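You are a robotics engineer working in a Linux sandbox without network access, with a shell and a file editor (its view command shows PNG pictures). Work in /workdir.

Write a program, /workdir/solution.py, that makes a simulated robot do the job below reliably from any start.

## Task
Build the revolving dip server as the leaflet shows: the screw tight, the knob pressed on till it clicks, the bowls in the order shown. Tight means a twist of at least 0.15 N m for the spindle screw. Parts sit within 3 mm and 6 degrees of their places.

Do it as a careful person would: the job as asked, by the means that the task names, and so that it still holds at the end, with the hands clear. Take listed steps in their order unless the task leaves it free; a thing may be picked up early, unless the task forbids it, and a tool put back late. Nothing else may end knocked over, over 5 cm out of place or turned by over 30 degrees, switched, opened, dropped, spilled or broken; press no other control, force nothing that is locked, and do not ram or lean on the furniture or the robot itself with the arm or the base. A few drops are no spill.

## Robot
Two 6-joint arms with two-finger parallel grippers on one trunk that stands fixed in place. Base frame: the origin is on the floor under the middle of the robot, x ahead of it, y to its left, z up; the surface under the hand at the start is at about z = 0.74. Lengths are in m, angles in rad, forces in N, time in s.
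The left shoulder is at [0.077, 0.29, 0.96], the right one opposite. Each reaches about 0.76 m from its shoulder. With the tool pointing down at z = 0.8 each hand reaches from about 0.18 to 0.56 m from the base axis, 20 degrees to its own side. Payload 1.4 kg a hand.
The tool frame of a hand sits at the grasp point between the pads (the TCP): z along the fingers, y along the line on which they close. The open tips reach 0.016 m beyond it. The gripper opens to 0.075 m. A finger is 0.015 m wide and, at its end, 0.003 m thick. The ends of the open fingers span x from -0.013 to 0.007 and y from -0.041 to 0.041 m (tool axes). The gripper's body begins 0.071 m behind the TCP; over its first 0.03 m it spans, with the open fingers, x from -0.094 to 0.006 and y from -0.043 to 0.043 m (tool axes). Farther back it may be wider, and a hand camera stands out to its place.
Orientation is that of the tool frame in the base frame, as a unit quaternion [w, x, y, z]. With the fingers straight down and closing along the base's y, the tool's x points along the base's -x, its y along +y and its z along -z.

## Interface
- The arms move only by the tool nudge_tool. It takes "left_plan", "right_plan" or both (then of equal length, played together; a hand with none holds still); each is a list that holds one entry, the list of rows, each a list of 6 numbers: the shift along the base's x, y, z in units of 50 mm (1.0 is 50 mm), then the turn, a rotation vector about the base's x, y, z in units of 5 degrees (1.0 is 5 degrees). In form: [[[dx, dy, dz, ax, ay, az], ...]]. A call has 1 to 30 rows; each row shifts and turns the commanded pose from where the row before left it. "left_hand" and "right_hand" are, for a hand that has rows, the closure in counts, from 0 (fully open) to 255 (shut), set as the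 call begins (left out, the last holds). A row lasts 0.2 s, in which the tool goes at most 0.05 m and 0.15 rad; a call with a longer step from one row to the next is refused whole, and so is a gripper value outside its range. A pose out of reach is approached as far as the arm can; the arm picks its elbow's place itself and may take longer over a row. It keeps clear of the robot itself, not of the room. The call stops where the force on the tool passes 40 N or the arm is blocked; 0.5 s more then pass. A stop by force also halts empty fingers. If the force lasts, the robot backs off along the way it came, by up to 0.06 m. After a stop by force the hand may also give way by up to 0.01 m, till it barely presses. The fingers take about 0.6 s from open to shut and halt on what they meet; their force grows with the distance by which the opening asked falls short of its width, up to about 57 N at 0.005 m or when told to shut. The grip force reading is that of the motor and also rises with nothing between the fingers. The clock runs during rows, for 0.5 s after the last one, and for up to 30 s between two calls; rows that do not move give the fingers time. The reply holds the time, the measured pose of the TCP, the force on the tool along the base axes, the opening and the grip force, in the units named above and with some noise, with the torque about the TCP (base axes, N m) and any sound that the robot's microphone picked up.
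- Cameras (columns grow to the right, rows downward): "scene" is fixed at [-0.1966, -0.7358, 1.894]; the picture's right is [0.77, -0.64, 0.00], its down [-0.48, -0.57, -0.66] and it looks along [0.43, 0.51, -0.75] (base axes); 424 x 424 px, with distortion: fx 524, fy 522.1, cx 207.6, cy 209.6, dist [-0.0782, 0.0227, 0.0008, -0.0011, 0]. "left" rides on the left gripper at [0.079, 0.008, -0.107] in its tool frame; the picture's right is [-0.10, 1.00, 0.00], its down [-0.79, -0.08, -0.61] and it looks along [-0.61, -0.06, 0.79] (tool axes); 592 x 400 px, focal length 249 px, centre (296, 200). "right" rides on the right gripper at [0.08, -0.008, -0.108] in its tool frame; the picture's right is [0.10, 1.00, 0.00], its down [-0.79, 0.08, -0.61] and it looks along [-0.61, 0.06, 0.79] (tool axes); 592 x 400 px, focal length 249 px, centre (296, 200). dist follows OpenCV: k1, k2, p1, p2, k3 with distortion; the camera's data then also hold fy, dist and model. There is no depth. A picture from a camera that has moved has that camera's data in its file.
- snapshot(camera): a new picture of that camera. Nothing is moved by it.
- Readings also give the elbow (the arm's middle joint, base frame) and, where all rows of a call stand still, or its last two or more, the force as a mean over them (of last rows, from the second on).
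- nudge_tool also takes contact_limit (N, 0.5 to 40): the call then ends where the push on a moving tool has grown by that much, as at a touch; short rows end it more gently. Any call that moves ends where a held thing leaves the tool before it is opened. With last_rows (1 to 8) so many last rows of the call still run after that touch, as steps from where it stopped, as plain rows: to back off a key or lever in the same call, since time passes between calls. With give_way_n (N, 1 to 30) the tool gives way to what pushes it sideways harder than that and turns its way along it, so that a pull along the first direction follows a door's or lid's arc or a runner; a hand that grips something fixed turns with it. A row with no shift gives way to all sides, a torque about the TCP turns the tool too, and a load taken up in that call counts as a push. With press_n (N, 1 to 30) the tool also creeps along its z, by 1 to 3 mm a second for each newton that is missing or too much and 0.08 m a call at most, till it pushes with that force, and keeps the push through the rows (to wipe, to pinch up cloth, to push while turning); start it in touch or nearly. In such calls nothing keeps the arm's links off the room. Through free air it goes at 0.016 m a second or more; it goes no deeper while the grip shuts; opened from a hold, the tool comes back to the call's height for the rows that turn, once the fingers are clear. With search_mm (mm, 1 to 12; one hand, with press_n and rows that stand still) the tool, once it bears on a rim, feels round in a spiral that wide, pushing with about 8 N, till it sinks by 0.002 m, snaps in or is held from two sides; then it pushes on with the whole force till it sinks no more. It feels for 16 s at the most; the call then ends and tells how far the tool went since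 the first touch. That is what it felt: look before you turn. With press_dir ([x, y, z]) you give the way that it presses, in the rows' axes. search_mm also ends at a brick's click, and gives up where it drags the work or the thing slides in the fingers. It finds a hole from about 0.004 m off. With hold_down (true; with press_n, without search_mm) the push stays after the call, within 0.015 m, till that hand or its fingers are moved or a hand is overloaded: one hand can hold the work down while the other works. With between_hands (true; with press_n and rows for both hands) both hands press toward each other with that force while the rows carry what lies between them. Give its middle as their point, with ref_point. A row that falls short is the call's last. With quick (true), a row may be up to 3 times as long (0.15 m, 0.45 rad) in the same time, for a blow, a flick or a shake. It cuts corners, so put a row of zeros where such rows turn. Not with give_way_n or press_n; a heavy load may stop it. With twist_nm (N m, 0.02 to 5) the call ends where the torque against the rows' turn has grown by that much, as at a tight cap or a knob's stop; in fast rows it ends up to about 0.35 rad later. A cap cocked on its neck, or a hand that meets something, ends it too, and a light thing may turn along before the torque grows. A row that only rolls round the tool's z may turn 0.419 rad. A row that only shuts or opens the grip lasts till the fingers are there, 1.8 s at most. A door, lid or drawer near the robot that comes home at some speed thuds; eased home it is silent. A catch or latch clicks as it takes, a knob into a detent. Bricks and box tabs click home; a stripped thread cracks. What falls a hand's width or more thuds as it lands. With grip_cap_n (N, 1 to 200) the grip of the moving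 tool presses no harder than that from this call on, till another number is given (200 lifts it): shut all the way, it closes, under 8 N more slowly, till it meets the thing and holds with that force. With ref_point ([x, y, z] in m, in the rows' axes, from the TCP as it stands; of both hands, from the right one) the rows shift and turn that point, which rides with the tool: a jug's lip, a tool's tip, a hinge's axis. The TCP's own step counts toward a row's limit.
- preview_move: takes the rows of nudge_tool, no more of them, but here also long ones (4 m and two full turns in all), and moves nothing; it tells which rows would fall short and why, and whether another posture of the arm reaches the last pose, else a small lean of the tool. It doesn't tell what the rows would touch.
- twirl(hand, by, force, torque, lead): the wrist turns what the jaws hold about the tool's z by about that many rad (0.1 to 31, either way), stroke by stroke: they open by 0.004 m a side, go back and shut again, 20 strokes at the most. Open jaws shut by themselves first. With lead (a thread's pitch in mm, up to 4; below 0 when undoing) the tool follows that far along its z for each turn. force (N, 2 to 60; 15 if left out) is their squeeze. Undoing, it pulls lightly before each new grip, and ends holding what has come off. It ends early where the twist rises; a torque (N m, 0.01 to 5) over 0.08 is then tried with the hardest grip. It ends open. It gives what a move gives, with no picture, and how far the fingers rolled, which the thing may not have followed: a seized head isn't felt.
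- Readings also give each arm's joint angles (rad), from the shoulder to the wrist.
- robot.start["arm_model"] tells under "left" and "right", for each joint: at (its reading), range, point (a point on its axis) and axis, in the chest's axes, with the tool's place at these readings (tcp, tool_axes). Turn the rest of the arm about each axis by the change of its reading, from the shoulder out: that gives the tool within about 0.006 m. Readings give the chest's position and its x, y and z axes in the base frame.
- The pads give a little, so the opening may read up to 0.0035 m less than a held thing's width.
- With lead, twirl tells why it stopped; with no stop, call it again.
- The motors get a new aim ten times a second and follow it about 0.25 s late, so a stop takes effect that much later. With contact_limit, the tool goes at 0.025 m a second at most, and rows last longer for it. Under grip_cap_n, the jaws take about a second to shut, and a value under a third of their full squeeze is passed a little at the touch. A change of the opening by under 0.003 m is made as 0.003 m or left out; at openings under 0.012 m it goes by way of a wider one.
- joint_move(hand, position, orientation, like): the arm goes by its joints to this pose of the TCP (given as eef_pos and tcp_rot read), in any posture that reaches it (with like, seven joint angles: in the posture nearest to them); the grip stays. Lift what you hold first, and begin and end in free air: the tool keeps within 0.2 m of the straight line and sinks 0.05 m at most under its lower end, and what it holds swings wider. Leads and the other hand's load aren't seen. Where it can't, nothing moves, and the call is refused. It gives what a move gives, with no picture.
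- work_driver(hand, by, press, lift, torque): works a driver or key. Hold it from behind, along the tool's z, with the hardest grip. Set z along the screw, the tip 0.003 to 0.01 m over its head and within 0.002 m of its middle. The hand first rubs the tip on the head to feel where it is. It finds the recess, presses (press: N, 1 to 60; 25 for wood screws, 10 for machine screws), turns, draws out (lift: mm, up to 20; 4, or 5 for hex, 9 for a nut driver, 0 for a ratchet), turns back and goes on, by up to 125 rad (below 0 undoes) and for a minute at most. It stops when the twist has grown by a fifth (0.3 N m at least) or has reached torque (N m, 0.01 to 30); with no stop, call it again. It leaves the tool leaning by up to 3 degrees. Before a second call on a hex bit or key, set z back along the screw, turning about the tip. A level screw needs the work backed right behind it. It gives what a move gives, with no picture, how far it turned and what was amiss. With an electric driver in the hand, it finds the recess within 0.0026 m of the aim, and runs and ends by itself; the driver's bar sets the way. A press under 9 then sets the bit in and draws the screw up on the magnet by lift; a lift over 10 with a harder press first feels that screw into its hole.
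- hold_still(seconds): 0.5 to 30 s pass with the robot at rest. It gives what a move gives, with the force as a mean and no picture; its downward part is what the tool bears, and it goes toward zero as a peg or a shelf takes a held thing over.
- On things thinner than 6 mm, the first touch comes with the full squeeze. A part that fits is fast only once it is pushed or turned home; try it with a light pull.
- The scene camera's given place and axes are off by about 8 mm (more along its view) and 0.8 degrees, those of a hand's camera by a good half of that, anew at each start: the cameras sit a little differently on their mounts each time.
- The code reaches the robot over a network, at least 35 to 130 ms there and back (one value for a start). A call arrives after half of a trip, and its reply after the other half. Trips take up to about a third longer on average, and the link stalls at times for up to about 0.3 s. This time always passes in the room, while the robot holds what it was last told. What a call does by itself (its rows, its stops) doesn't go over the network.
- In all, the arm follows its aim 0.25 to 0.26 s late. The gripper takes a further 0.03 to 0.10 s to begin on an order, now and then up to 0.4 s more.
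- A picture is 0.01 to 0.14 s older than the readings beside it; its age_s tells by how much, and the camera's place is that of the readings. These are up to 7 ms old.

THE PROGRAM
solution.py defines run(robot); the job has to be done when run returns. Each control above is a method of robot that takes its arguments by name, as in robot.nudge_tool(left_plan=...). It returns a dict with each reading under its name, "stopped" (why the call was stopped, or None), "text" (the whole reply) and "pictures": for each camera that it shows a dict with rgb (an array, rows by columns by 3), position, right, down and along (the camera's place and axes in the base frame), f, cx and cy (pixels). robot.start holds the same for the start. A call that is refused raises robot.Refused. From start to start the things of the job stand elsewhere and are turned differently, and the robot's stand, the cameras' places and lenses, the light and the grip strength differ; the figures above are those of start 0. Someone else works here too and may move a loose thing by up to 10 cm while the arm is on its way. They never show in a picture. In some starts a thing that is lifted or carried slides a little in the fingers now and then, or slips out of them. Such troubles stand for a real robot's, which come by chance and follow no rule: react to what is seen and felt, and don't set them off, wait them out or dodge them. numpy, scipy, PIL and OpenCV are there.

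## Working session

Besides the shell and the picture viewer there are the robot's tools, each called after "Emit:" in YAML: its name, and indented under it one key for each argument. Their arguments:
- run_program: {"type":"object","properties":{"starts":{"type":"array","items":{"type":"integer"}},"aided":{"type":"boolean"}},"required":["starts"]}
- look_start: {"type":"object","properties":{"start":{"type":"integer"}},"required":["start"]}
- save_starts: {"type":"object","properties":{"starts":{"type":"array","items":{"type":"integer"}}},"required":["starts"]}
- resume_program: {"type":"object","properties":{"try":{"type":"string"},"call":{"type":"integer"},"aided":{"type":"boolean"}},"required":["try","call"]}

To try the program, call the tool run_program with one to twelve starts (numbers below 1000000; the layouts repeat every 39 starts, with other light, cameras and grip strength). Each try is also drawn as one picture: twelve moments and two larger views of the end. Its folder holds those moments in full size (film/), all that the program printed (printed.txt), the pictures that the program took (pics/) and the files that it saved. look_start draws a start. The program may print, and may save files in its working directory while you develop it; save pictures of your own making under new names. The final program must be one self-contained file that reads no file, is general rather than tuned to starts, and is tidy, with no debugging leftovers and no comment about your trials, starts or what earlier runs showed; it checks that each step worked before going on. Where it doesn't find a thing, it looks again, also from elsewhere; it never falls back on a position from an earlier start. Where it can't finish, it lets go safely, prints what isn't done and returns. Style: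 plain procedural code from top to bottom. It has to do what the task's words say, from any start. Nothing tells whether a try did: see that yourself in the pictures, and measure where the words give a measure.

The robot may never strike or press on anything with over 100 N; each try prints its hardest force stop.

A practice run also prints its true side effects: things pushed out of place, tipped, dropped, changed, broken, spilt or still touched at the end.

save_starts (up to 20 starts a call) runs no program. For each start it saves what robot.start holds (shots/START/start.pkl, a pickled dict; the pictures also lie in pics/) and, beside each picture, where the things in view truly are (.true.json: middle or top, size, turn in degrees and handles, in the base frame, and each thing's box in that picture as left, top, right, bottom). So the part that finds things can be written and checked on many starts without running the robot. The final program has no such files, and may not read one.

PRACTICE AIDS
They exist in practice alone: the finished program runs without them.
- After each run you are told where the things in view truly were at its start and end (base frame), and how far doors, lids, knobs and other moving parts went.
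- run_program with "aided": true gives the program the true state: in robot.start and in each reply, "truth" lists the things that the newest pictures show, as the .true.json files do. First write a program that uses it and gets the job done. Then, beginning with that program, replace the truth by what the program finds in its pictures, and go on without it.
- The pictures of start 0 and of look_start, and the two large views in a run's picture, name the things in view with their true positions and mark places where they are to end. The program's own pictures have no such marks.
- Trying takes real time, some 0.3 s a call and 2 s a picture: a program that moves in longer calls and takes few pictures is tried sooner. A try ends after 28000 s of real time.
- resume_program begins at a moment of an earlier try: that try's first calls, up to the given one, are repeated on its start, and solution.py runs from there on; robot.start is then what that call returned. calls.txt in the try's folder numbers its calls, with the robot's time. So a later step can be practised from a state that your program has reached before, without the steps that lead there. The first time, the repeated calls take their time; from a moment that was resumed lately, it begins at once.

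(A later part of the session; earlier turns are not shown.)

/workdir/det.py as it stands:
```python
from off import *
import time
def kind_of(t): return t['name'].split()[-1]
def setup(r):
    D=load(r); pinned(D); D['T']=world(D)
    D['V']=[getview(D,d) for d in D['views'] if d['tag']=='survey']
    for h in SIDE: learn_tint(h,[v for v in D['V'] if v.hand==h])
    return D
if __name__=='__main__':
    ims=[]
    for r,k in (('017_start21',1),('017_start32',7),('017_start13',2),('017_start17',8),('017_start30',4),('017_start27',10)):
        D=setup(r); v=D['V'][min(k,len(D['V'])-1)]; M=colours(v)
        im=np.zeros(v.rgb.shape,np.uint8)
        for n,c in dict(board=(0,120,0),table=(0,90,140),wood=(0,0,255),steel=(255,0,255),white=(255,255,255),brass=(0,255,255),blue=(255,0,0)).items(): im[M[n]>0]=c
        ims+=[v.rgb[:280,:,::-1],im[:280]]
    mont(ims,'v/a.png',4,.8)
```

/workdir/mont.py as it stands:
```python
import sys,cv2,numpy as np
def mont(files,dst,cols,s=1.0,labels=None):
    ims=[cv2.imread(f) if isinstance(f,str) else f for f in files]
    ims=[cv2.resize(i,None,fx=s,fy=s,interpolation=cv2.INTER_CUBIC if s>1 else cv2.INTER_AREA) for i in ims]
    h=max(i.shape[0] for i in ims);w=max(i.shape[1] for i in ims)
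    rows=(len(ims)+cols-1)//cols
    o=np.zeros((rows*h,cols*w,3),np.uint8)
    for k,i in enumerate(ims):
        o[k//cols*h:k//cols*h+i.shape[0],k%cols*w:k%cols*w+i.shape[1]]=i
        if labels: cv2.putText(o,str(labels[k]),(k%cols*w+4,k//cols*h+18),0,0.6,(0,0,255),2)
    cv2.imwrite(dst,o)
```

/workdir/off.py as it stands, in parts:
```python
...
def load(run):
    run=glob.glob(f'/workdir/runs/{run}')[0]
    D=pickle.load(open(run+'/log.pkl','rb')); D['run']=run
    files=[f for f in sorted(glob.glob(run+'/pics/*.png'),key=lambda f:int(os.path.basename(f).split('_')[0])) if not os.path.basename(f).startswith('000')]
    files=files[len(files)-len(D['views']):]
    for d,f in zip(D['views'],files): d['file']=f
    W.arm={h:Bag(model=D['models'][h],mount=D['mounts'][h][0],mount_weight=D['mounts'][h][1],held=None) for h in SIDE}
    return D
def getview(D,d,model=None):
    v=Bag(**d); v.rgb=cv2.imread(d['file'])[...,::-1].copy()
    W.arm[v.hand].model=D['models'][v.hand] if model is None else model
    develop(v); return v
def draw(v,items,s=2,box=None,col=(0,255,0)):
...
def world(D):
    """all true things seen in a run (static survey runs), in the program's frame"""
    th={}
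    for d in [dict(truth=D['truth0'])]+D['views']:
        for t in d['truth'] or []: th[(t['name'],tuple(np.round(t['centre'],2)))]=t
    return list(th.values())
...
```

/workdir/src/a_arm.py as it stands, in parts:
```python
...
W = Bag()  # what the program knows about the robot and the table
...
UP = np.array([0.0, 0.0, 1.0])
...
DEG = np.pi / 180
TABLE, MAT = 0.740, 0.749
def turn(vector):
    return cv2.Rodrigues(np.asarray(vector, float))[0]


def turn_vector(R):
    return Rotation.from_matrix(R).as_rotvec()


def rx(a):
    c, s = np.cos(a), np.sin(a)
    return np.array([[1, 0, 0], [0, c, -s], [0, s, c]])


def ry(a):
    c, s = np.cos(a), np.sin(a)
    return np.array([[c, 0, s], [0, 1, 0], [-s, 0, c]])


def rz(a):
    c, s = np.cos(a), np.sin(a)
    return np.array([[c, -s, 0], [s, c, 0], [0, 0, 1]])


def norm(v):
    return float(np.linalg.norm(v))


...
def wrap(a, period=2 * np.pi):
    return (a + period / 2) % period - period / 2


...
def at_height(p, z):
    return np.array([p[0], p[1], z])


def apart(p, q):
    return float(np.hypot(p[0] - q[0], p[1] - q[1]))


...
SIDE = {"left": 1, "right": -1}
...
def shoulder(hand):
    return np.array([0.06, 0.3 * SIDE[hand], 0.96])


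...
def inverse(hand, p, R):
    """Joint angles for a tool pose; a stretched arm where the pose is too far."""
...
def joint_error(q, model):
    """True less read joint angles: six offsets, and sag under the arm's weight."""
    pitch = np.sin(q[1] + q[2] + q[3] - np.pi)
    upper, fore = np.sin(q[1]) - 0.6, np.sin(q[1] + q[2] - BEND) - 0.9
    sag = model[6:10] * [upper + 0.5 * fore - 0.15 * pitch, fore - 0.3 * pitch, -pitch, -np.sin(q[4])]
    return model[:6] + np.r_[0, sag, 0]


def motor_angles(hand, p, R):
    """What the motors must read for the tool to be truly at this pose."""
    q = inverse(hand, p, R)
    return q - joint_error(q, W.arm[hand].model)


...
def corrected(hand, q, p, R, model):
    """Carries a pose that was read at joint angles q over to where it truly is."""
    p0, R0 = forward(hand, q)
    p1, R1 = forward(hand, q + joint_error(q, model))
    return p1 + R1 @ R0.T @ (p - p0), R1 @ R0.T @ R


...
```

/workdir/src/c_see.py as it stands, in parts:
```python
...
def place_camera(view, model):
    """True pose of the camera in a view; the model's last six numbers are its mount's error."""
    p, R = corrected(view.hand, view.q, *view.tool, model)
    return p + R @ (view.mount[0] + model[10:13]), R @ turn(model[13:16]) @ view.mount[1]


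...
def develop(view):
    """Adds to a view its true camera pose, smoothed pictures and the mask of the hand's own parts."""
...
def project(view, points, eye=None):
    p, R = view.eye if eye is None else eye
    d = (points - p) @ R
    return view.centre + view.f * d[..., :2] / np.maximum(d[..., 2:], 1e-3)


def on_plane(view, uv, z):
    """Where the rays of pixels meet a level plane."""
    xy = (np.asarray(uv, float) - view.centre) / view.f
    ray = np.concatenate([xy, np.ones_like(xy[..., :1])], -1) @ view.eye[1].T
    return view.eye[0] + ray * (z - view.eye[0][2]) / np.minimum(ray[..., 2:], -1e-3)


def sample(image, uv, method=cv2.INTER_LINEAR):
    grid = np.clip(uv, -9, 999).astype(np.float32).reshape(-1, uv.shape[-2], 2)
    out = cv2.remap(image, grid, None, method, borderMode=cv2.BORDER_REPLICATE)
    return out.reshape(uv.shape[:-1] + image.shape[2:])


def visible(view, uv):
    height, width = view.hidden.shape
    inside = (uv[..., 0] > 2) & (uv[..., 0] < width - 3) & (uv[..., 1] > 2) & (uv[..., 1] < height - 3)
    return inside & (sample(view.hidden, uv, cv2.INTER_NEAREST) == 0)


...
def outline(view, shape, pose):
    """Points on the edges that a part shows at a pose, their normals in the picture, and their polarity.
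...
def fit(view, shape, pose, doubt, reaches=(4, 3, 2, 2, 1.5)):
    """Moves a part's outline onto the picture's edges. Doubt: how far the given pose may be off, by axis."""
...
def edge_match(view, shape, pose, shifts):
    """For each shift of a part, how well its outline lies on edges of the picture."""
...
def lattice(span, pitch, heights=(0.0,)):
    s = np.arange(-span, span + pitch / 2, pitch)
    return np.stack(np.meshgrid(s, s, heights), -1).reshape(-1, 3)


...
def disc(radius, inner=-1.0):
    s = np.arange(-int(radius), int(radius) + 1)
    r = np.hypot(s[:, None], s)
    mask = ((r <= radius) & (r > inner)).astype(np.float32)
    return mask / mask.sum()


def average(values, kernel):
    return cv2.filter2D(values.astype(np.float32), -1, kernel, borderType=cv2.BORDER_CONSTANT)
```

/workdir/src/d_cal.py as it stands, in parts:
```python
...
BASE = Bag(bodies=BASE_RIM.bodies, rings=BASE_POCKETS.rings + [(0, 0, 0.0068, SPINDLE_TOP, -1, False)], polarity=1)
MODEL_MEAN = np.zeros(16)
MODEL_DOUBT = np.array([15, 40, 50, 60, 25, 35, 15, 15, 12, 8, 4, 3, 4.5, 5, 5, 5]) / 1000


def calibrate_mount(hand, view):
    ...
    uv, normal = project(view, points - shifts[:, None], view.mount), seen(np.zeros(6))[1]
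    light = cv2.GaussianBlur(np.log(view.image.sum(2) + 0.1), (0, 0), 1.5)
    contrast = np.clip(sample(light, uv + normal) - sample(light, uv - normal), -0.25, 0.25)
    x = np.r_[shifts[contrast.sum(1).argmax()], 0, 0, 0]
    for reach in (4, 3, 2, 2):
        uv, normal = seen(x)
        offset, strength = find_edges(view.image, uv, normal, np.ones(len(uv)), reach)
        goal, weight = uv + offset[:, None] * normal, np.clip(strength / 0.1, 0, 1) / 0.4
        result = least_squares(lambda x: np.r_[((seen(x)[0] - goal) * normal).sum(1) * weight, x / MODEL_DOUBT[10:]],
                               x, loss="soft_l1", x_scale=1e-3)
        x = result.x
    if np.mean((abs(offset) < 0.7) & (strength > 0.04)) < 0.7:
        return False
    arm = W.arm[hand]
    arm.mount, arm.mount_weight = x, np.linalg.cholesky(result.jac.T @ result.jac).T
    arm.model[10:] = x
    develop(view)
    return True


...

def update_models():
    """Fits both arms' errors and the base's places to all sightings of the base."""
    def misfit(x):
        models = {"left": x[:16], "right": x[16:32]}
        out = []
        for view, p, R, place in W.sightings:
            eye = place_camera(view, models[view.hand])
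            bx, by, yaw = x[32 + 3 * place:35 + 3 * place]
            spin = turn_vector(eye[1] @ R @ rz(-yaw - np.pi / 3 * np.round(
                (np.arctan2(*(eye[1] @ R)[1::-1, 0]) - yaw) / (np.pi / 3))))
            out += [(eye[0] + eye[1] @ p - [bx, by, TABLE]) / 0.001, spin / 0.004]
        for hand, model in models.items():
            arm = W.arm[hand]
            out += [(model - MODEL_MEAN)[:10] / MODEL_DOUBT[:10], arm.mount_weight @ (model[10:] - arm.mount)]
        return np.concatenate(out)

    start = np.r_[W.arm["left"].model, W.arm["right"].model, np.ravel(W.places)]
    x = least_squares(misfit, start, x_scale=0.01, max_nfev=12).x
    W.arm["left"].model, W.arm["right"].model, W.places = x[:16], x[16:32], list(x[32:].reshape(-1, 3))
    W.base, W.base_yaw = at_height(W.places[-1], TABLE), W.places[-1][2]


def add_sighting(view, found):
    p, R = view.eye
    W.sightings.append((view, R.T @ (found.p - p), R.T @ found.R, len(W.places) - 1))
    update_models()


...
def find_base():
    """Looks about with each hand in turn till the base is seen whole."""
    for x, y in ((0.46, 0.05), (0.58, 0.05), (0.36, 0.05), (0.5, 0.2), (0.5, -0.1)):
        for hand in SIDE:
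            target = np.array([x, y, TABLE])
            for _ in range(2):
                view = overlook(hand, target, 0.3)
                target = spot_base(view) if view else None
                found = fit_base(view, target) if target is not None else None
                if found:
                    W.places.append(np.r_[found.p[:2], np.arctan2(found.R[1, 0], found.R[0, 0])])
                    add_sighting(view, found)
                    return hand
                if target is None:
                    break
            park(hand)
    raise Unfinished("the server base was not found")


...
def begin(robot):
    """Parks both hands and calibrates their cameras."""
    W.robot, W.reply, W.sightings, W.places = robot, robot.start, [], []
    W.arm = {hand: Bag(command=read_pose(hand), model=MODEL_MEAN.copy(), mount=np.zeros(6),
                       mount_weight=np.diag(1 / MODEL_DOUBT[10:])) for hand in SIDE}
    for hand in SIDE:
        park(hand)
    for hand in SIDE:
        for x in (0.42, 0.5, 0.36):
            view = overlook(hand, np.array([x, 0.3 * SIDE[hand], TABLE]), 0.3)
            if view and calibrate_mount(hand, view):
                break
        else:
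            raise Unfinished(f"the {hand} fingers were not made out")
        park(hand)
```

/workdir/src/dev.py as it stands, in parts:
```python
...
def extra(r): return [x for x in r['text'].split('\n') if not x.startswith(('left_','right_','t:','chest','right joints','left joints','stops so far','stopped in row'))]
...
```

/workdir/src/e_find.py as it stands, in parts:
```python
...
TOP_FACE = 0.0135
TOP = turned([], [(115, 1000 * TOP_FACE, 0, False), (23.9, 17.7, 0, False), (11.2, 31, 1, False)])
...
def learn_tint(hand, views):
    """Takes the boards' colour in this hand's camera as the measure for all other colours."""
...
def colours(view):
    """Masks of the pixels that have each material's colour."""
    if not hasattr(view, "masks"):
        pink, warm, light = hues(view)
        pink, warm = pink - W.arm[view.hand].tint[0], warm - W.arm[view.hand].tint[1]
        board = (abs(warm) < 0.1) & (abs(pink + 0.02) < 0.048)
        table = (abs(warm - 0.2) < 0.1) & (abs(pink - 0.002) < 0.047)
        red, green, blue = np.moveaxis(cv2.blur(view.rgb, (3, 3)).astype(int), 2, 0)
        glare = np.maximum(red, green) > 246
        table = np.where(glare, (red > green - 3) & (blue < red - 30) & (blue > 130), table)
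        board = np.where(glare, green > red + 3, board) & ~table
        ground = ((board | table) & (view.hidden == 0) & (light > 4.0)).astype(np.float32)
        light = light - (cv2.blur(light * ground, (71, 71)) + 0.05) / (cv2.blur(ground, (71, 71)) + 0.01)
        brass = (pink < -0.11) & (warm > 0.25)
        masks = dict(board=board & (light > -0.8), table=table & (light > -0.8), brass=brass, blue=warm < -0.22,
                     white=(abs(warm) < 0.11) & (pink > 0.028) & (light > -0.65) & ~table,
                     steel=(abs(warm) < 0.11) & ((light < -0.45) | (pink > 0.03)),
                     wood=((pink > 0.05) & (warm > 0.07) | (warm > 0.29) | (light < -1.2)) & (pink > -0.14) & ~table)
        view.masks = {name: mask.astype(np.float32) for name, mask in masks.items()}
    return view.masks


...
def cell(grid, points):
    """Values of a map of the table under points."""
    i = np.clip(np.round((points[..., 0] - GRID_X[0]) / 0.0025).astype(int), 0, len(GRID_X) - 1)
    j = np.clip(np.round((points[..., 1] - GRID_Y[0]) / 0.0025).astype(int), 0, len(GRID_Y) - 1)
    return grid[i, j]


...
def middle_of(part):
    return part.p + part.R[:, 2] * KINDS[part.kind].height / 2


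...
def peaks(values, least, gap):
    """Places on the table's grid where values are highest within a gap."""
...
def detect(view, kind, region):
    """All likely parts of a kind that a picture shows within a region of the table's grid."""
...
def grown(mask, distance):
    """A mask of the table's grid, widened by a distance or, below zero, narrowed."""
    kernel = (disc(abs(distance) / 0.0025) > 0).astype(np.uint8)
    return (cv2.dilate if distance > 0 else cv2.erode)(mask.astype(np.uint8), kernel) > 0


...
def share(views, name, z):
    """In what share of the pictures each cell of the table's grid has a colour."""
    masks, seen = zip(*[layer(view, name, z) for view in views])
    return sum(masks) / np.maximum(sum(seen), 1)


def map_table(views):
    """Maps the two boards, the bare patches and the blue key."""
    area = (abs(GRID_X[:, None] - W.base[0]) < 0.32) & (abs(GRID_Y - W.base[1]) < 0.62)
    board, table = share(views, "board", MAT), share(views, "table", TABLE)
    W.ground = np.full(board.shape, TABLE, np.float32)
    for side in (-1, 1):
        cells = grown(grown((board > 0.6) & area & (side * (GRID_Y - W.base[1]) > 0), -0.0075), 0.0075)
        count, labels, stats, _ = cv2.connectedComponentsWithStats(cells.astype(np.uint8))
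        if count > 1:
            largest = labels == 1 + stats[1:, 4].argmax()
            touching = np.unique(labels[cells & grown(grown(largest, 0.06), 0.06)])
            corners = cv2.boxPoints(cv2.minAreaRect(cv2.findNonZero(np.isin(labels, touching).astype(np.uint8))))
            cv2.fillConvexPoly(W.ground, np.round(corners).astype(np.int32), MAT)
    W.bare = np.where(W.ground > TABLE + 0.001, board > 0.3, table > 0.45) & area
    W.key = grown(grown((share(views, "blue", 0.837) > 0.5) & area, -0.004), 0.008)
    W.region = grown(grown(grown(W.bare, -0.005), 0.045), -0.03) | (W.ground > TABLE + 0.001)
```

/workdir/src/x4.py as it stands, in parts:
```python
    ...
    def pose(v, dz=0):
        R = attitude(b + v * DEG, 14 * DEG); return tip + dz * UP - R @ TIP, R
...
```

View /workdir/v/a.png

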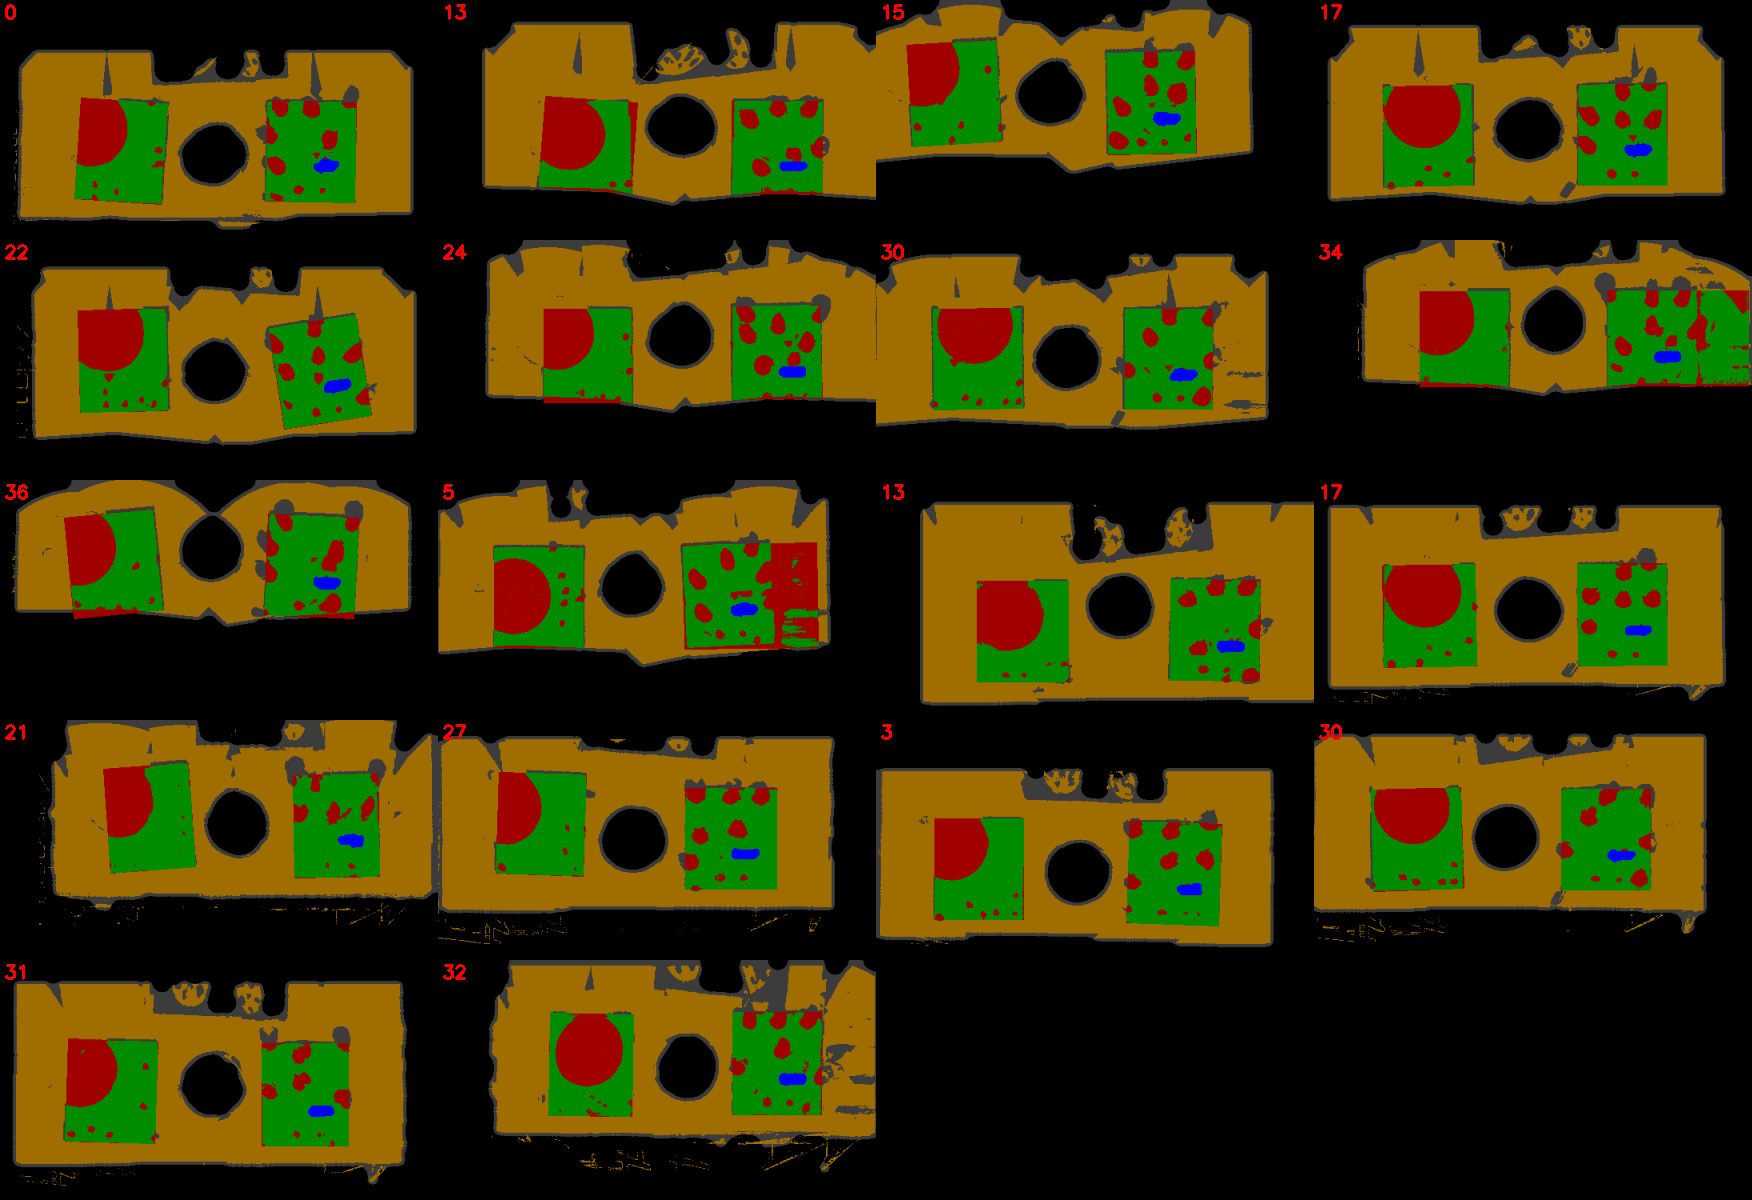

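```bash
cd /workdir && cat > t2.py <<'E'
from det import *
rows=pickle.load(open('v/rows.pkl','rb'))
for r in ('017_start13','017_start21','017_start31','017_start3'):
    D=load(r); T=world(D); hs={d['n']:d['hand'][0] for d in D['views']}
    for n in sorted({x[9] for x in rows if x[0]==r}):
        E=[]
        for x in rows:
            if x[0]==r and x[9]==n and x[3]>.7 and x[1] in('glide','bowl','washer'):
                c=[t for t in T if kind_of(t)==x[1]]; t=min(c,key=lambda t:apart(t['centre'],x[8]))
                if apart(t['centre'],x[8])<.03: E.append(x[8][:2]-t['centre'][:2])
        if len(E)>1: print(r[4:],hs[n],n,len(E),(np.mean(E,0)*1e3).round(),(np.std(E,0)*1e3).round(),end=' | ')
    print()
for r in ('008_start34','008_start5'):
    D=setup(r)
    for v in D['V']:
        u=project(v,np.array([[D['base'][0]-.1,D['base'][1]-.5,.74],[D['base'][0]-.1,D['base'][1]-.13,.74]]))
        if visible(v,u)[0] and v.hand=='right': print(r,W.arm['right'].tint,sample(cv2.blur(v.rgb,(5,5)),u).tolist())
E
python3 t2.py
```

```text
start13 r 35 2 [-1. -2.] [0. 0.] | start13 r 38 5 [-2.  1.] [1. 1.] | start13 r 41 8 [-2.  6.] [2. 2.] | start13 r 44 4 [-8. -5.] [1. 0.] | start13 r 47 4 [-7. -7.] [1. 1.] | start13 r 50 3 [-7. -8.] [0. 1.] | start13 l 75 7 [-1. -2.] [1. 2.] | start13 l 78 3 [-11.  11.] [0. 1.] | 
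start21 l 31 4 [-3. -0.] [1. 0.] | start21 l 34 6 [-9.  4.] [1. 1.] | start21 l 37 3 [-11.   9.] [2. 4.] | start21 l 40 2 [-11.  -8.] [1. 3.] | start21 l 43 4 [ -7. -11.] [0. 1.] | start21 l 46 3 [ -1. -14.] [0. 0.] | start21 r 65 7 [-4.  4.] [4. 2.] | start21 r 68 5 [-16.  -5.] [3. 3.] | start21 r 80 3 [-5. 15.] [2. 2.] | 
start31 l 31 2 [2. 2.] [1. 1.] | start31 l 34 3 [3. 2.] [2. 0.] | start31 l 37 5 [1. 2.] [1. 1.] | start31 l 40 4 [0. 8.] [0. 1.] | start31 l 43 5 [1. 5.] [0. 1.] | start31 r 65 4 [3. 4.] [3. 2.] | start31 r 68 5 [-6. -2.] [5. 4.] | start31 r 71 4 [-10.  -9.] [4. 6.] | start31 r 77 2 [-14.   5.] [2. 1.] | start31 r 80 4 [-0.  8.] [4. 3.] | 
start3 l 31 2 [-3. -1.] [0. 1.] | start3 l 34 2 [-3. -3.] [0. 0.] | start3 l 37 7 [ 2. -0.] [2. 1.] | start3 l 40 6 [ 2. -2.] [1. 1.] | start3 r 65 3 [ -6. -13.] [1. 2.] | start3 r 68 4 [-6. -8.] [2. 2.] | start3 r 71 4 [-4. -0.] [1. 1.] | start3 r 74 2 [-20. -15.] [3. 2.] | start3 r 77 3 [-18. -20.] [1. 1.] | start3 r 80 2 [-16. -22.] [1. 1.] | 
008_start34 [-0.0671  0.0688] [[236, 232, 197], [149, 116, 75]]
008_start34 [-0.0671  0.0688] [[242, 238, 203], [242, 219, 163]]
008_start5 [-0.0537 -0.0054] [[247, 238, 199], [174, 145, 109]]
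008_start5 [-0.0537 -0.0054] [[245, 236, 199], [239, 224, 185]]
```

```bash
cd /workdir && cat > t2.py <<'E'
from det import *
out={}
for r in sorted(os.path.basename(r) for r in glob.glob('runs/017*')):
    D=setup(r); map_table(D['V']); obs=[]
    for d in D['views']:
        v=getview(D,d)
        for k in ('glide','bowl','washer'):
            for f in detect(v,k,W.region):
                c=[t for t in D['T'] if kind_of(t)==k]; t=min(c,key=lambda t:apart(t['centre'],f.p))
                if f.merit>.72 and f.R[2,2]>.9 and t['tilt']<5 and apart(t['centre'],f.p)<.035 and f.count>20:
                    h=KINDS[k].height*.8
                    obs.append((Bag(**{a:b for a,b in d.items() if a!='truth'}),project(v,f.p+h*UP),at_height(t['centre'],t['foot_top_z'][0]+h),k))
    out[r]=(obs,[(Bag(**{a:b for a,b in vars(s[0]).items() if a!='truth'}),)+s[1:] for s in W.sightings],D['mounts'],D['models'],D['base'],D['yaw'])
pickle.dump(out,open('v/obs.pkl','wb'))
E
python3 t2.py; cat > t3.py <<'E'
from off import *
O=pickle.load(open('v/obs.pkl','rb'))
def solve(r,h,extra,sd):
    obs,S,mounts,models,base,yaw=O[r]; obs=[o for o in obs if o[0].hand==h]; S=[s for s in S if s[0].hand==h]
    def eye(v,x):
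        dq,dp,dR=extra(v,x[17:]); m=x[:16].copy(); m[:6]+=dq; p,R=place_camera(v,m); s=shoulder(h)
        return s+turn(dR)@(p-s)+dp,turn(dR)@R
    def f(x):
        E={}; res=[]
        for v,uv,P,k in obs:
            if v.n not in E: E[v.n]=eye(v,x)
            res.append((project(v,P,E[v.n])-uv)*((P-E[v.n][0])@E[v.n][1])[2]/v.f/.001)
        a=np.concatenate(res); res=[]
        for v,p,R,_ in S:
            e=eye(v,x); Rb=e[1]@R; res+=[(e[0]+e[1]@p-base)/.001,np.r_[Rb[:2,2],wrap(np.arctan2(Rb[1,0],Rb[0,0])-x[16],np.pi/3)]/.004]
        return a,np.concatenate(res),np.r_[x[:10]/MODEL_DOUBT[:10],mounts[h][1]@(x[10:16]-mounts[h][0]),x[17:]/sd]
    x=least_squares(lambda x:np.concatenate(f(x)),np.r_[models[h],yaw,np.zeros(len(sd))],x_scale=.01,max_nfev=15).x
    a,b,c=f(x); return np.sqrt((a**2).mean()),np.sqrt((b**2).mean()),len(obs),x
Z3=np.zeros(3)
M={'plain':(lambda v,e:(np.zeros(6),Z3,Z3),np.zeros(0)),
   'stand':(lambda v,e:(np.zeros(6),e[:3],np.r_[e[3:5],0]),np.array([.01]*5)),
   'scale':(lambda v,e:(e*(v.q-[0,.6,1.4,.8,0,0]),Z3,Z3),np.array([.03]*6)),
   'both':(lambda v,e:(e[5:]*(v.q-[0,.6,1.4,.8,0,0]),e[:3],np.r_[e[3:5],0]),np.array([.01]*5+[.03]*6))}
if __name__=='__main__':
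  for r in O:
    for h in SIDE:
        print(r[9:],h[0],end=' ')
        for n,(e,sd) in M.items():
            a,b,k,x=solve(r,h,e,sd); print(n,'%.1f %.1f'%(a,b),end=' | ')
        print(k,(x[17:]*1e3).round().astype(int))
E
python3 t3.py
```

```text
13 l plain 3.3 1.7 | stand 0.6 0.6 | scale 2.9 1.6 | both 0.6 0.6 | 11 [ 18   1  -7   5 -16  -5   3  -7  -5  -9   1]
13 r plain 2.7 1.9 | stand 0.7 0.7 | scale 2.0 1.2 | both 0.6 0.6 | 32 [ 11  -2  -8  -3  -8   2  10   3  -1 -39   1]
17 l plain 3.4 2.6 | stand 0.8 0.8 | scale 2.2 1.6 | both 0.8 0.7 | 31 [ 17   2  -4   3  -7  -1  12  -2   1 -42   0]
17 r plain 2.2 2.0 | stand 0.7 0.6 | scale 1.3 1.4 | both 0.6 0.6 | 35 [  4   2  -1  -2 -21   4   6  -4  -7  -6   3]
21 l plain 2.7 3.4 | stand 0.8 1.1 | scale 1.5 1.6 | both 0.7 1.1 | 30 [-19   2  -2  -2   1  -5   7  -8 -14 -12   0]
21 r plain 3.4 2.9 | stand 0.9 1.2 | scale 1.6 2.2 | both 0.8 1.1 | 23 [-20  -3  -2 -12 -13   2 -15 -19 -23  -5   4]
27 l plain 1.2 1.0 | stand 0.8 0.7 | scale 1.1 0.9 | both 0.8 0.7 | 34 [ -3   3   0  -1 -13   1  -8  -3  -4 -17  -1]
27 r plain 3.3 2.7 | stand 0.7 0.6 | scale 1.7 1.3 | both 0.6 0.6 | 30 [ 11   3  -1  -3 -14   2   8   0  -1  -6   4]
3 l plain 1.1 0.9 | stand 0.6 0.6 | scale 0.9 0.8 | both 0.5 0.5 | 25 [-8  0  3  0 -5 -7 -3 -3 -2 -2 -4]
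3 r plain 5.8 4.3 | stand 0.8 0.7 | scale 3.8 2.9 | both 0.7 0.7 | 32 [ 21  -2  -9  -3 -22   6  16   2   3 -21   1]
30 l plain 1.9 1.8 | stand 0.8 0.8 | scale 1.0 1.1 | both 0.6 0.8 | 35 [  6  -2  -2  -1 -10  -1   1  -1  -2 -63   3]
30 r plain 2.8 1.9 | stand 0.7 0.5 | scale 1.7 1.4 | both 0.6 0.5 | 18 [  7  -3   2   1 -26   2  -2  -1   3 -13   1]
31 l plain 1.6 1.4 | stand 0.8 0.7 | scale 1.1 0.9 | both 0.8 0.6 | 26 [  2  -2   1  -6 -12   0  -9  -3   0 -43   0]
31 r plain 2.5 2.1 | stand 0.7 0.6 | scale 1.0 1.7 | both 0.7 0.6 | 23 [-13   1  -5  -4 -12   4  12  -6 -14  -6   2]
32 l plain 3.6 3.6 | stand 0.7 2.6 | scale 1.7 3.2 | both 0.6 2.4 | 18 [-28   3 -11   7   1 -11  -1   0 -53 -18  -3]
32 r plain 1.8 1.0 | stand 0.7 0.6 | scale 1.7 1.0 | both 0.5 0.6 | 23 [  5  -5  -3  -7 -10   5  -2 -12 -15  -4   4]
```

```bash
cd /workdir && cat > t4.py <<'E'
from off import *
O=pickle.load(open('v/obs.pkl','rb'))
def run(r,h,sd,mean,land):
    obs,S,mounts,models,base,yaw=O[r]; obs=[o for o in obs if o[0].hand==h]; S=[s for s in S if s[0].hand==h]
    keys=sorted({tuple(o[2]) for o in obs}); idx=[keys.index(tuple(o[2])) for o in obs]
    def eye(v,x):
        p,R=place_camera(v,x[:16]); s=shoulder(h); T=turn(np.r_[x[19:21],0])
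        return s+T@(p-s)+x[16:19],T@R
    def hits(x):
        E={};out=[]
        for v,uv,P,k in obs:
            if v.n not in E: E[v.n]=eye(v,x)
            v.eye=E[v.n]; out.append(on_plane(v,uv,P[2])[:2])
        return np.array(out)
    def f(x):
        res=[]
        for v,p,R,_ in S:
            e=eye(v,x); Rb=e[1]@R; res+=[(e[0]+e[1]@p-[*x[21:23],TABLE])/.001,np.r_[Rb[:2,2],wrap(np.arctan2(Rb[1,0],Rb[0,0])-x[23],np.pi/3)]/.004]
        if land:
            H=hits(x); I=np.array(idx); res.append(np.concatenate([(H[I==i]-H[I==i].mean(0)).ravel() for i in range(len(keys))])/.0015)
        return np.r_[np.concatenate(res),x[:10]/MODEL_DOUBT[:10],mounts[h][1]@(x[10:16]-mounts[h][0]),(x[16:21]-mean)/sd]
    x=least_squares(f,np.r_[models[h],np.zeros(5),base[:2],yaw],x_scale=.01,max_nfev=15,loss='soft_l1',f_scale=2).x
    H=hits(x); P=np.array([o[2][:2] for o in obs]); a=H-x[21:23]; b=P-base[:2]
    th=np.arctan2((a[:,0]*b[:,1]-a[:,1]*b[:,0]).sum(),(a*b).sum()); e=a@rz(th)[:2,:2].T-b
    return np.sqrt((e**2).mean())*1e3,np.linalg.norm(e,axis=1).max()*1e3,x
for r in O:
    for h in SIDE:
        print(r[9:],h[0],end=' ')
        for sd,mean,land in (([1e-5]*5,0,0),([.012,.004,.005,.006,.008],np.array([0,0,0,0,-.011]),0),([.012,.004,.005,.006,.008],np.array([0,0,0,0,-.011]),1)):
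            a,b,x=run(r,h,np.array(sd),mean,land); print('%.1f %.1f'%(a,b),end=' | ')
        print((x[:10]*1e3).round().astype(int),(x[16:21]*1e3).round().astype(int))
E
python3 t4.py
```

```text
13 l 5.5 11.5 | 3.9 9.1 | 2.4 6.3 | [  0  21 -11  86   7  34   0   1   3   3] [  0   0  -3   3 -15]
13 r 2.0 6.1 | 1.5 4.5 | 1.1 3.1 | [  0   6  -6  48   1 -29   4   9  13   5] [  0   0  -2  -2 -10]
17 l 2.6 6.6 | 1.6 4.6 | 1.1 2.8 | [ 0 16 -6 70 -9 -7  1  0  8  4] [  0   0  -2   3 -11]
17 r 4.1 13.2 | 1.8 5.7 | 1.0 3.4 | [  0  10   4  10 -15  28   4   6  10   6] [  0   0   0  -3 -19]
21 l 1.8 5.2 | 1.9 5.2 | 2.0 4.1 | [  0   3 -22 -52  18   6   4  -3  -3   8] [ 0  0  0 -1  1]
21 r 6.1 15.6 | 4.8 13.1 | 2.2 6.1 | [  0  14 -12 -77  21 -75   3   1  17   4] [  0   0   2  -8 -15]
27 l 2.0 7.3 | 1.3 3.4 | 1.2 3.3 | [  0   9   5 -22  -9  48   2   7  10   6] [  0   0   2   1 -11]
27 r 4.8 13.7 | 1.7 4.7 | 1.0 2.9 | [  0   8  -4  51 -14  35   4  11   9   8] [  0   0  -3  -3 -13]
3 l 1.4 3.7 | 1.1 3.1 | 0.8 2.3 | [  0   0   4 -35 -10 -37   4   3  11   1] [ 0  0  1 -1 -8]
3 r 6.4 22.9 | 2.7 7.0 | 1.1 4.5 | [  0   9  -2  86 -11 -32   5  13  10  14] [  0   0  -6  -3 -20]
30 l 1.7 4.3 | 1.3 4.1 | 1.2 4.2 | [ 0  4  8 18 64 34  5 -1 13 14] [  0   0   0  -2 -10]
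30 r 5.5 18.8 | 2.4 7.2 | 1.1 2.5 | [  0  24   1  18 -16 -34   3  12   6  11] [  0   0   3  -1 -24]
31 l 1.9 4.8 | 1.7 4.0 | 1.2 3.6 | [ 0 10  2  2 35  1 -2  8  9  6] [ 0  0  2 -1 -9]
31 r 4.4 13.7 | 2.1 7.3 | 1.1 3.2 | [  0   2   2 -64 -33  -7   9   2   7   5] [  0   0   1  -3 -13]
32 l 2.4 5.0 | 1.4 3.6 | 1.9 3.8 | [   1    0    7 -113    6  -12    8   11   54   12] [ 0  0  2 -1 -7]
32 r 3.5 9.4 | 2.7 6.3 | 1.3 4.4 | [  0  14  -2   9  31 -53   4   4  12   2] [  0   0   1  -4 -13]
```

```bash
cd /workdir && python3 - <<'E'
s=open('src/a_arm.py').read()
s=s.replace('''def motor_angles(hand, p, R):
    """What the motors must read for the tool to be truly at this pose."""
    q = inverse(hand, p, R)
    return q - joint_error(q, W.arm[hand].model)
''','''def true_angles(hand, p, R):
    """Joint angles for a true tool pose, given the shift and lean of the arm's stand."""
    model = W.arm[hand].model
    lean = rx(model[19]) @ ry(model[20])
    return inverse(hand, shoulder(hand) + lean.T @ (p - model[16:19] - shoulder(hand)), lean.T @ R)


def motor_angles(hand, p, R):
    """What the motors must read for the tool to be truly at this pose."""
    q = true_angles(hand, p, R)
    return q - joint_error(q, W.arm[hand].model)
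''').replace('''    q = inverse(hand, p, R)
    motors = q''','''    q = true_angles(hand, p, R)
    motors = q''').replace('''    return p1 + R1 @ R0.T @ (p - p0), R1 @ R0.T @ R
''','''    lean = rx(model[19]) @ ry(model[20])
    return shoulder(hand) + model[16:19] + lean @ (p1 + R1 @ R0.T @ (p - p0) - shoulder(hand)), lean @ R1 @ R0.T @ R
''')
open('src/a_arm.py','w').write(s)
s=open('src/c_see.py').read()
s=s.replace('''    """True pose of the camera in a view; the model's last six numbers are its mount's error."""''','''    """True pose of the camera in a view."""''')
open('src/c_see.py','w').write(s)
s=open('src/d_cal.py').read()
s=s.replace('''MODEL_MEAN = np.zeros(16)
MODEL_DOUBT = np.array([15, 40, 50, 60, 25, 35, 15, 15, 12, 8, 4, 3, 4.5, 5, 5, 5]) / 1000
''','''
# an arm's errors in mrad and mm: six joint offsets, four sags, the camera's mount (six), the stand's shift and lean
MODEL_MEAN = np.array([0, 8, 0, 0, 0, 0, 4, 5, 9, 6, 0, 0, 0, 0, 0, 0, 0, 0, 0, -1, -12]) / 1000
MODEL_DOUBT = np.array([15, 20, 20, 60, 25, 35, 7, 7, 9, 6, 4, 3, 4.5, 5, 5, 5, 15, 4, 5, 5, 8]) / 1000
MOUNT = slice(10, 16)
''').replace('MODEL_DOUBT[10:]','MODEL_DOUBT[MOUNT]').replace('arm.model[10:] = x','arm.model[MOUNT] = x')
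a=s.index('def update_models'); b=s.index('def add_sighting')
s=s[:a]+'''def update_models():
    """Fits both arms' errors and the base's place to all sightings of the base and of landmarks."""
    def misfit(x):
        models, out = {"left": x[:21], "right": x[21:42]}, []
        for view, p, R in W.sightings:
            eye = place_camera(view, models[view.hand])
            yaw = np.arctan2(*(eye[1] @ R)[1::-1, 0])
            out += [(eye[0] + eye[1] @ p - [x[42], x[43], TABLE]) / 0.001,
                    turn_vector(eye[1] @ R @ rz(wrap(yaw - x[44], np.pi / 3) - yaw)) / 0.004]
        views = {id(view): view for mark in W.landmarks for view, _, _ in mark}
        eyes = {key: place_camera(view, models[view.hand]) for key, view in views.items()}
        for mark in W.landmarks:
            rays = [(eyes[id(view)][0], eyes[id(view)][1] @ ray, z) for view, ray, z in mark]
            hits = np.array([p + d * (z - p[2]) / d[2] for p, d, z in rays])[:, :2]
            out.append((hits - hits.mean(0)).ravel() / 0.0015)
        for hand, model in models.items():
            out += [np.delete((model - MODEL_MEAN) / MODEL_DOUBT, MOUNT),
                    W.arm[hand].mount_weight @ (model[MOUNT] - W.arm[hand].mount)]
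        return np.concatenate(out)

    start = np.r_[W.arm["left"].model, W.arm["right"].model, W.base[:2], W.base_yaw]
    x = least_squares(misfit, start, x_scale=0.01, max_nfev=10, loss="soft_l1", f_scale=3).x
    W.arm["left"].model, W.arm["right"].model = x[:21], x[21:42]
    W.base, W.base_yaw = at_height(x[42:44], TABLE), x[44]


'''+s[b:]
s=s.replace("R.T @ found.R, len(W.places) - 1))","R.T @ found.R))")
s=s.replace("W.places.append(np.r_[found.p[:2], np.arctan2(found.R[1, 0], found.R[0, 0])])","W.base, W.base_yaw = found.p, np.arctan2(found.R[1, 0], found.R[0, 0])")
s=s.replace("W.sightings, W.places = robot","W.sightings, W.landmarks = robot")
open('src/d_cal.py','w').write(s)

s=open('src/e_find.py').read()
a=s.index('        red, green, blue = np.moveaxis(cv2.blur'); b=s.index('        ground = ((board')
s=s[:a]+'''        red, green, blue = np.moveaxis(cv2.blur(view.rgb, (3, 3)).astype(int), 2, 0)
        glare = np.maximum(red, green) > 228
        table |= glare & (red > green + 2) & (blue < red - 30) & (blue > 130)
'''+s[b:]
s=s.replace('''dict(board=board & (light > -0.8), table=table & (light > -0.8), brass=brass, blue=warm < -0.22,''','''dict(board=board & (light > -0.8) & ~glare, table=table & (light > -0.8), glare=glare,
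                     bare=(board | table) & (light > -0.8), brass=brass, blue=warm < -0.22,''')
s=s.replace('''    board, table = share(views, "board", MAT), share(views, "table", TABLE)
''','''    board = share(views, "board", MAT) / (1.05 - share(views, "glare", MAT))
''').replace('''    W.bare = np.where(W.ground > TABLE + 0.001, board > 0.3, table > 0.45) & area
''','''    W.bare = np.where(W.ground > TABLE + 0.001, board > 0.4, share(views, "bare", TABLE) > 0.45) & area
''')
s+='''

def gather(kind, views, region, gap):
    """Parts of a kind on which the pictures agree, the surest first."""
    found = [f for view in views for f in detect(view, kind, region) if f.merit > 0.5 and f.count >= 12]
    parts = []
    while found:
        best = max(found, key=lambda f: f.merit * min(f.count, 30))
        group = [f for f in found if apart(middle_of(f), middle_of(best)) < gap]
        found = [f for f in found if apart(middle_of(f), middle_of(best)) >= gap]
        votes = [sum((g.merit - 0.45) * g.count for g in group if abs(g.R[2, 2] - f.R[2, 2]) < 0.1) for f in group]
        same = [f for f, vote in zip(group, votes) if vote == max(votes)]
        best = max(same, key=lambda f: f.merit * f.count)
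        merits = sorted([f.merit for f in group] + [0.5], reverse=True)
        parts.append(Bag(kind=kind, p=best.p, R=best.R, merit=(merits[0] + merits[1]) / 2, seen=same))
    return sorted(parts, key=lambda part: -part.merit)


def take_stock(views, region, wanted, gap=0.012):
    """The loose parts in a region; where two claim the same place, the surer one has it."""
    parts = []
    for part in sorted((part for kind in KINDS for part in gather(kind, views, region, gap)), key=lambda part: -part.merit):
        room = all(apart(middle_of(part), middle_of(other)) > 0.8 * (KINDS[part.kind].radius + KINDS[other.kind].radius)
                   for other in parts)
        if room and part.merit > 0.58 and sum(other.kind == part.kind for other in parts) < wanted[part.kind]:
            parts.append(part)
    return parts


def note_landmarks(parts):
    """Upright parts that several pictures show tie those pictures together."""
    for part in parts:
        seen = [f for f in part.seen if f.merit > 0.68 and f.count > 20]
        if part.kind in ("glide", "bowl", "washer") and part.R[2, 2] > 0.9 and len(seen) > 1:
            rise = 0.8 * KINDS[part.kind].height
            level = (0.755 if part.kind == "washer" else float(cell(W.ground, part.p))) + rise
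            W.landmarks.append([(f.view, f.view.eye[1].T @ (f.p + rise * UP - f.view.eye[0]), level) for f in seen])


def fit_top(view, p, span):
    """Full pose of the round top as this picture has it, or None."""
    rim = Bag(bodies=[], rings=TOP.rings[:3], polarity=0)
    shifts = lattice(span, 0.002)
    p = p + shifts[edge_match(view, rim, (p, np.eye(3)), shifts).argmax()]
    shifts, yaws = lattice(0.004, 0.002), np.arange(0, 72, 2) * DEG
    match = np.array([edge_match(view, TOP, (p, rz(a)), shifts) for a in yaws])
    i, j = np.unravel_index(match.argmax(), match.shape)
    found = fit(view, TOP, (p + shifts[j], rz(yaws[i])), [0.006, 0.006, 0.004, 0.02, 0.02, 0.05])
    return found if found.score > 0.42 and found.count > 70 else None


def find_top(views):
    """The top as a pale disc on the left board, or None."""
    pale = share(views, "table", MAT + TOP_FACE)
    match = average(pale, disc(44)) - 0.6 * average(pale, disc(52, 48))
    for spot in peaks(match * grown(W.ground > TABLE + 0.001, 0.02), 0.35, 0.05)[:3]:
        fits = [found for found in (fit_top(view, at_height(spot, MAT), 0.024) for view in views) if found]
        if fits:
            best = max(fits, key=lambda found: found.count * found.score)
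            return Bag(kind="top", p=at_height(best.p, MAT), R=best.R, merit=best.score)
    return None
'''
open('src/e_find.py','w').write(s)
s=open('off.py').read()
s=s.replace("    W.arm={h:Bag(","    D['models']={h:np.r_[m,np.zeros(21-len(m))] for h,m in D['models'].items()}\n    W.arm={h:Bag(")
open('off.py','w').write(s)
E
cat > det.py <<'E'
from off import *
import time
def kind_of(t): return t['name'].split()[-1]
def setup(r):
    D=load(r); D['T']=world(D); vs={d['n']:d for d in D['views']}
    W.sightings=[(Bag(**vs[s[0]]),s[1],s[2]) for s in D['sightings']]; W.landmarks=[]
    v,p,R=W.sightings[0]; e=place_camera(v,D['models'][v.hand]); W.base=e[0]+e[1]@p; W.base_yaw=np.arctan2(*(e[1]@R)[1::-1,0])
    update_models(); D['models']={h:W.arm[h].model for h in SIDE}
    D['V']=[getview(D,d) for d in D['views'] if d['tag']=='survey']
    for h in SIDE: learn_tint(h,[v for v in D['V'] if v.hand==h])
    return D
def survey_off(D):
    V=D['V']; want={k:s.count for k,s in KINDS.items()}
    map_table(V); note_landmarks(take_stock(V,W.region,want,.016)); update_models()
    for v in V: develop(v)
    map_table(V); P=take_stock(V,W.region,want); top=find_top(V)
    return P,top
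if __name__=='__main__':
  S={}
  for r in sorted(os.path.basename(r) for a in sys.argv[1:] for r in glob.glob('runs/'+a)):
    D=setup(r); t0=time.time(); P,top=survey_off(D); T=D['T']; b=[t for t in T if kind_of(t)=='base'][0]; off=np.array(b['centre'])-W.base
    msg=[];E=[]
    for t in T:
        k=kind_of(t)
        if k in KINDS or k=='top':
            c=[p for p in P+[top] if p and p.kind==k and apart((middle_of(p) if k!='top' else p.p)+off,t['centre'])<.02]
            if not c: msg.append('MISS '+k+str(t['centre'])); continue
            p=c[0]; p.ok=1; p.name=t['name']; E.append((middle_of(p) if k!='top' else p.p)+off-t['centre'])
            if abs(np.degrees(np.arccos(p.R[2,2].clip(-1,1)))-t['tilt'])>20: msg.append('REST '+k)
            if p.merit<.7: msg.append('%s %.2f'%(k,p.merit))
    msg+=['FALSE %s %.2f %s'%(p.kind,p.merit,p.p.round(3)) for p in P if not hasattr(p,'ok')]
    print(r,'%.0fs'%(time.time()-t0),'err %.1f %.1f'%tuple(np.percentile(np.linalg.norm(np.array(E)[:,:2],axis=1),[50,100])*1e3),msg)
    S[r]=dict(parts=[Bag(kind=p.kind,p=p.p,R=p.R,name=getattr(p,'name','')) for p in P+[top] if p],models={h:W.arm[h].model for h in SIDE},**{k:getattr(W,k) for k in('base','base_yaw','ground','bare','key','region')})
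  pickle.dump(S,open('v/stock_%s.pkl'%sys.argv[1][:3],'wb'))
E
python3 det.py '017*' > v/o1.txt & python3 det.py '008*' > v/o2.txt; wait; cat v/o1.txt v/o2.txt
```

```text
017_start13 26s err 1.7 4.3 ['bowl 0.66', 'FALSE knob 0.84 [ 0.22  -0.444  0.748]']
017_start17 26s err 1.8 5.4 ['screw 0.69', 'FALSE knob 0.74 [ 0.38  -0.143  0.749]']
017_start21 24s err 4.2 8.9 ['bowl 0.64', 'bowl 0.66']
017_start27 25s err 2.2 3.8 []
017_start3 25s err 2.9 6.9 []
017_start30 24s err 1.7 3.6 ['bowl 0.61']
017_start31 23s err 2.0 7.4 ['bowl 0.67']
017_start32 20s err 3.2 4.4 ['bowl 0.66']
008_start0 17s err 2.4 6.9 ['knob 0.66']
008_start13 16s err 2.3 3.3 ['MISS glide[0.196, 0.203, 0.751]', 'MISS glide[0.242, 0.307, 0.759]', 'MISS glide[0.242, 0.25, 0.759]', 'MISS glide[0.222, 0.123, 0.759]', 'glide 0.63', 'MISS bush[0.225, -0.374, 0.772]', 'bowl 0.61', 'MISS screw[0.37, -0.371, 0.754]']
008_start15 13s err 1.7 8.5 ['glide 0.69', 'bowl 0.69', 'bowl 0.62', 'FALSE knob 0.69 [ 0.511 -0.053  0.75 ]']
008_start17 16s err 1.9 11.9 ['bush 0.62', 'bowl 0.66', 'MISS screw[0.305, -0.28, 0.762]', 'FALSE knob 0.73 [ 0.381 -0.14   0.748]', 'FALSE screw 0.66 [ 0.568 -0.297  0.752]']
008_start22 15s err 1.7 2.7 ['glide 0.63', 'MISS bowl[0.352, -0.42, 0.764]', 'MISS screw[0.317, -0.34, 0.762]', 'FALSE screw 0.64 [ 0.562 -0.247  0.775]']
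008_start24 16s err 1.6 5.1 ['MISS glide[0.294, 0.33, 0.751]', 'MISS bush[0.332, -0.211, 0.772]', 'MISS bowl[0.513, -0.433, 0.764]', 'MISS knob[0.541, -0.256, 0.77]', 'FALSE knob 0.75 [ 0.517 -0.44   0.75 ]']
008_start30 16s err 2.0 3.4 ['bush 0.64', 'MISS bowl[0.467, -0.326, 0.764]', 'MISS knob[0.441, -0.068, 0.77]', 'FALSE knob 0.80 [ 0.464 -0.323  0.748]']
008_start34 14s err 2.4 3.8 ['MISS glide[0.373, 0.323, 0.759]', 'MISS glide[0.392, 0.25, 0.759]', 'glide 0.65', 'MISS bowl[0.559, -0.476, 0.764]', 'FALSE knob 0.78 [ 0.569 -0.476  0.748]']
008_start36 13s err 2.0 4.8 ['bush 0.62']
008_start5 15s err 1.7 3.0 ['bowl 0.63']
```

```bash
cd /workdir && cat > t.py <<'E'
from det import *
C=[]
for r in ('017_start13','017_start27','017_start30','008_start36','008_start0'):
    D=setup(r); map_table(D['V'])
    for d in D['views']:
        if d['tag']=='begin': continue
        v=getview(D,d)
        for k in ('bowl','washer','knob'):
            for f in detect(v,k,W.region):
                t=min(D['T'],key=lambda t:apart(t['centre'],f.p))
                if kind_of(t)==k and apart(t['centre'],f.p)<.03 and f.merit>.5:
                    u=project(v,middle_of(f)); dist=norm(f.p-v.eye[0])
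                    if 30<u[1]<230 and 50<u[0]<540: C.append((k,dist,(v.eye[0][2]-f.p[2])/dist,f,t['name'][:4]))
ims=[];lab=[]
def add(c):
    f=c[3]; v=f.view; sh=KINDS[c[0]].shape; u=project(v,outline(v,sh,(f.p,f.R))[0]); m=(u.max(0)+u.min(0))/2; h=(u.max(0)-u.min(0)).max()/2+8
    ims.append(cv2.resize(draw(v,[(sh,(f.p,f.R))],260/(2*h),(m[0]-h,m[1]-h,m[0]+h,m[1]+h)),(260,260))); lab.append('%s %.2f %.2f'%(c[4],f.merit,f.score))
for c in sorted([c for c in C if c[0]=='bowl' and c[2]<.72],key=lambda c:c[1])[:6]: add(c)
for c in sorted([c for c in C if c[4]=='oak '],key=lambda c:c[1])[:6]: add(c)
for c in sorted([c for c in C if c[0]=='washer'],key=lambda c:c[2]+2*c[1])[:3]: add(c)
for c in sorted([c for c in C if c[0]=='knob'],key=lambda c:c[2]+2*c[1])[:3]: add(c)
mont(ims,'v/a.png',6,1.0,lab)
E
python3 t.py
```

```text
(no output)
```

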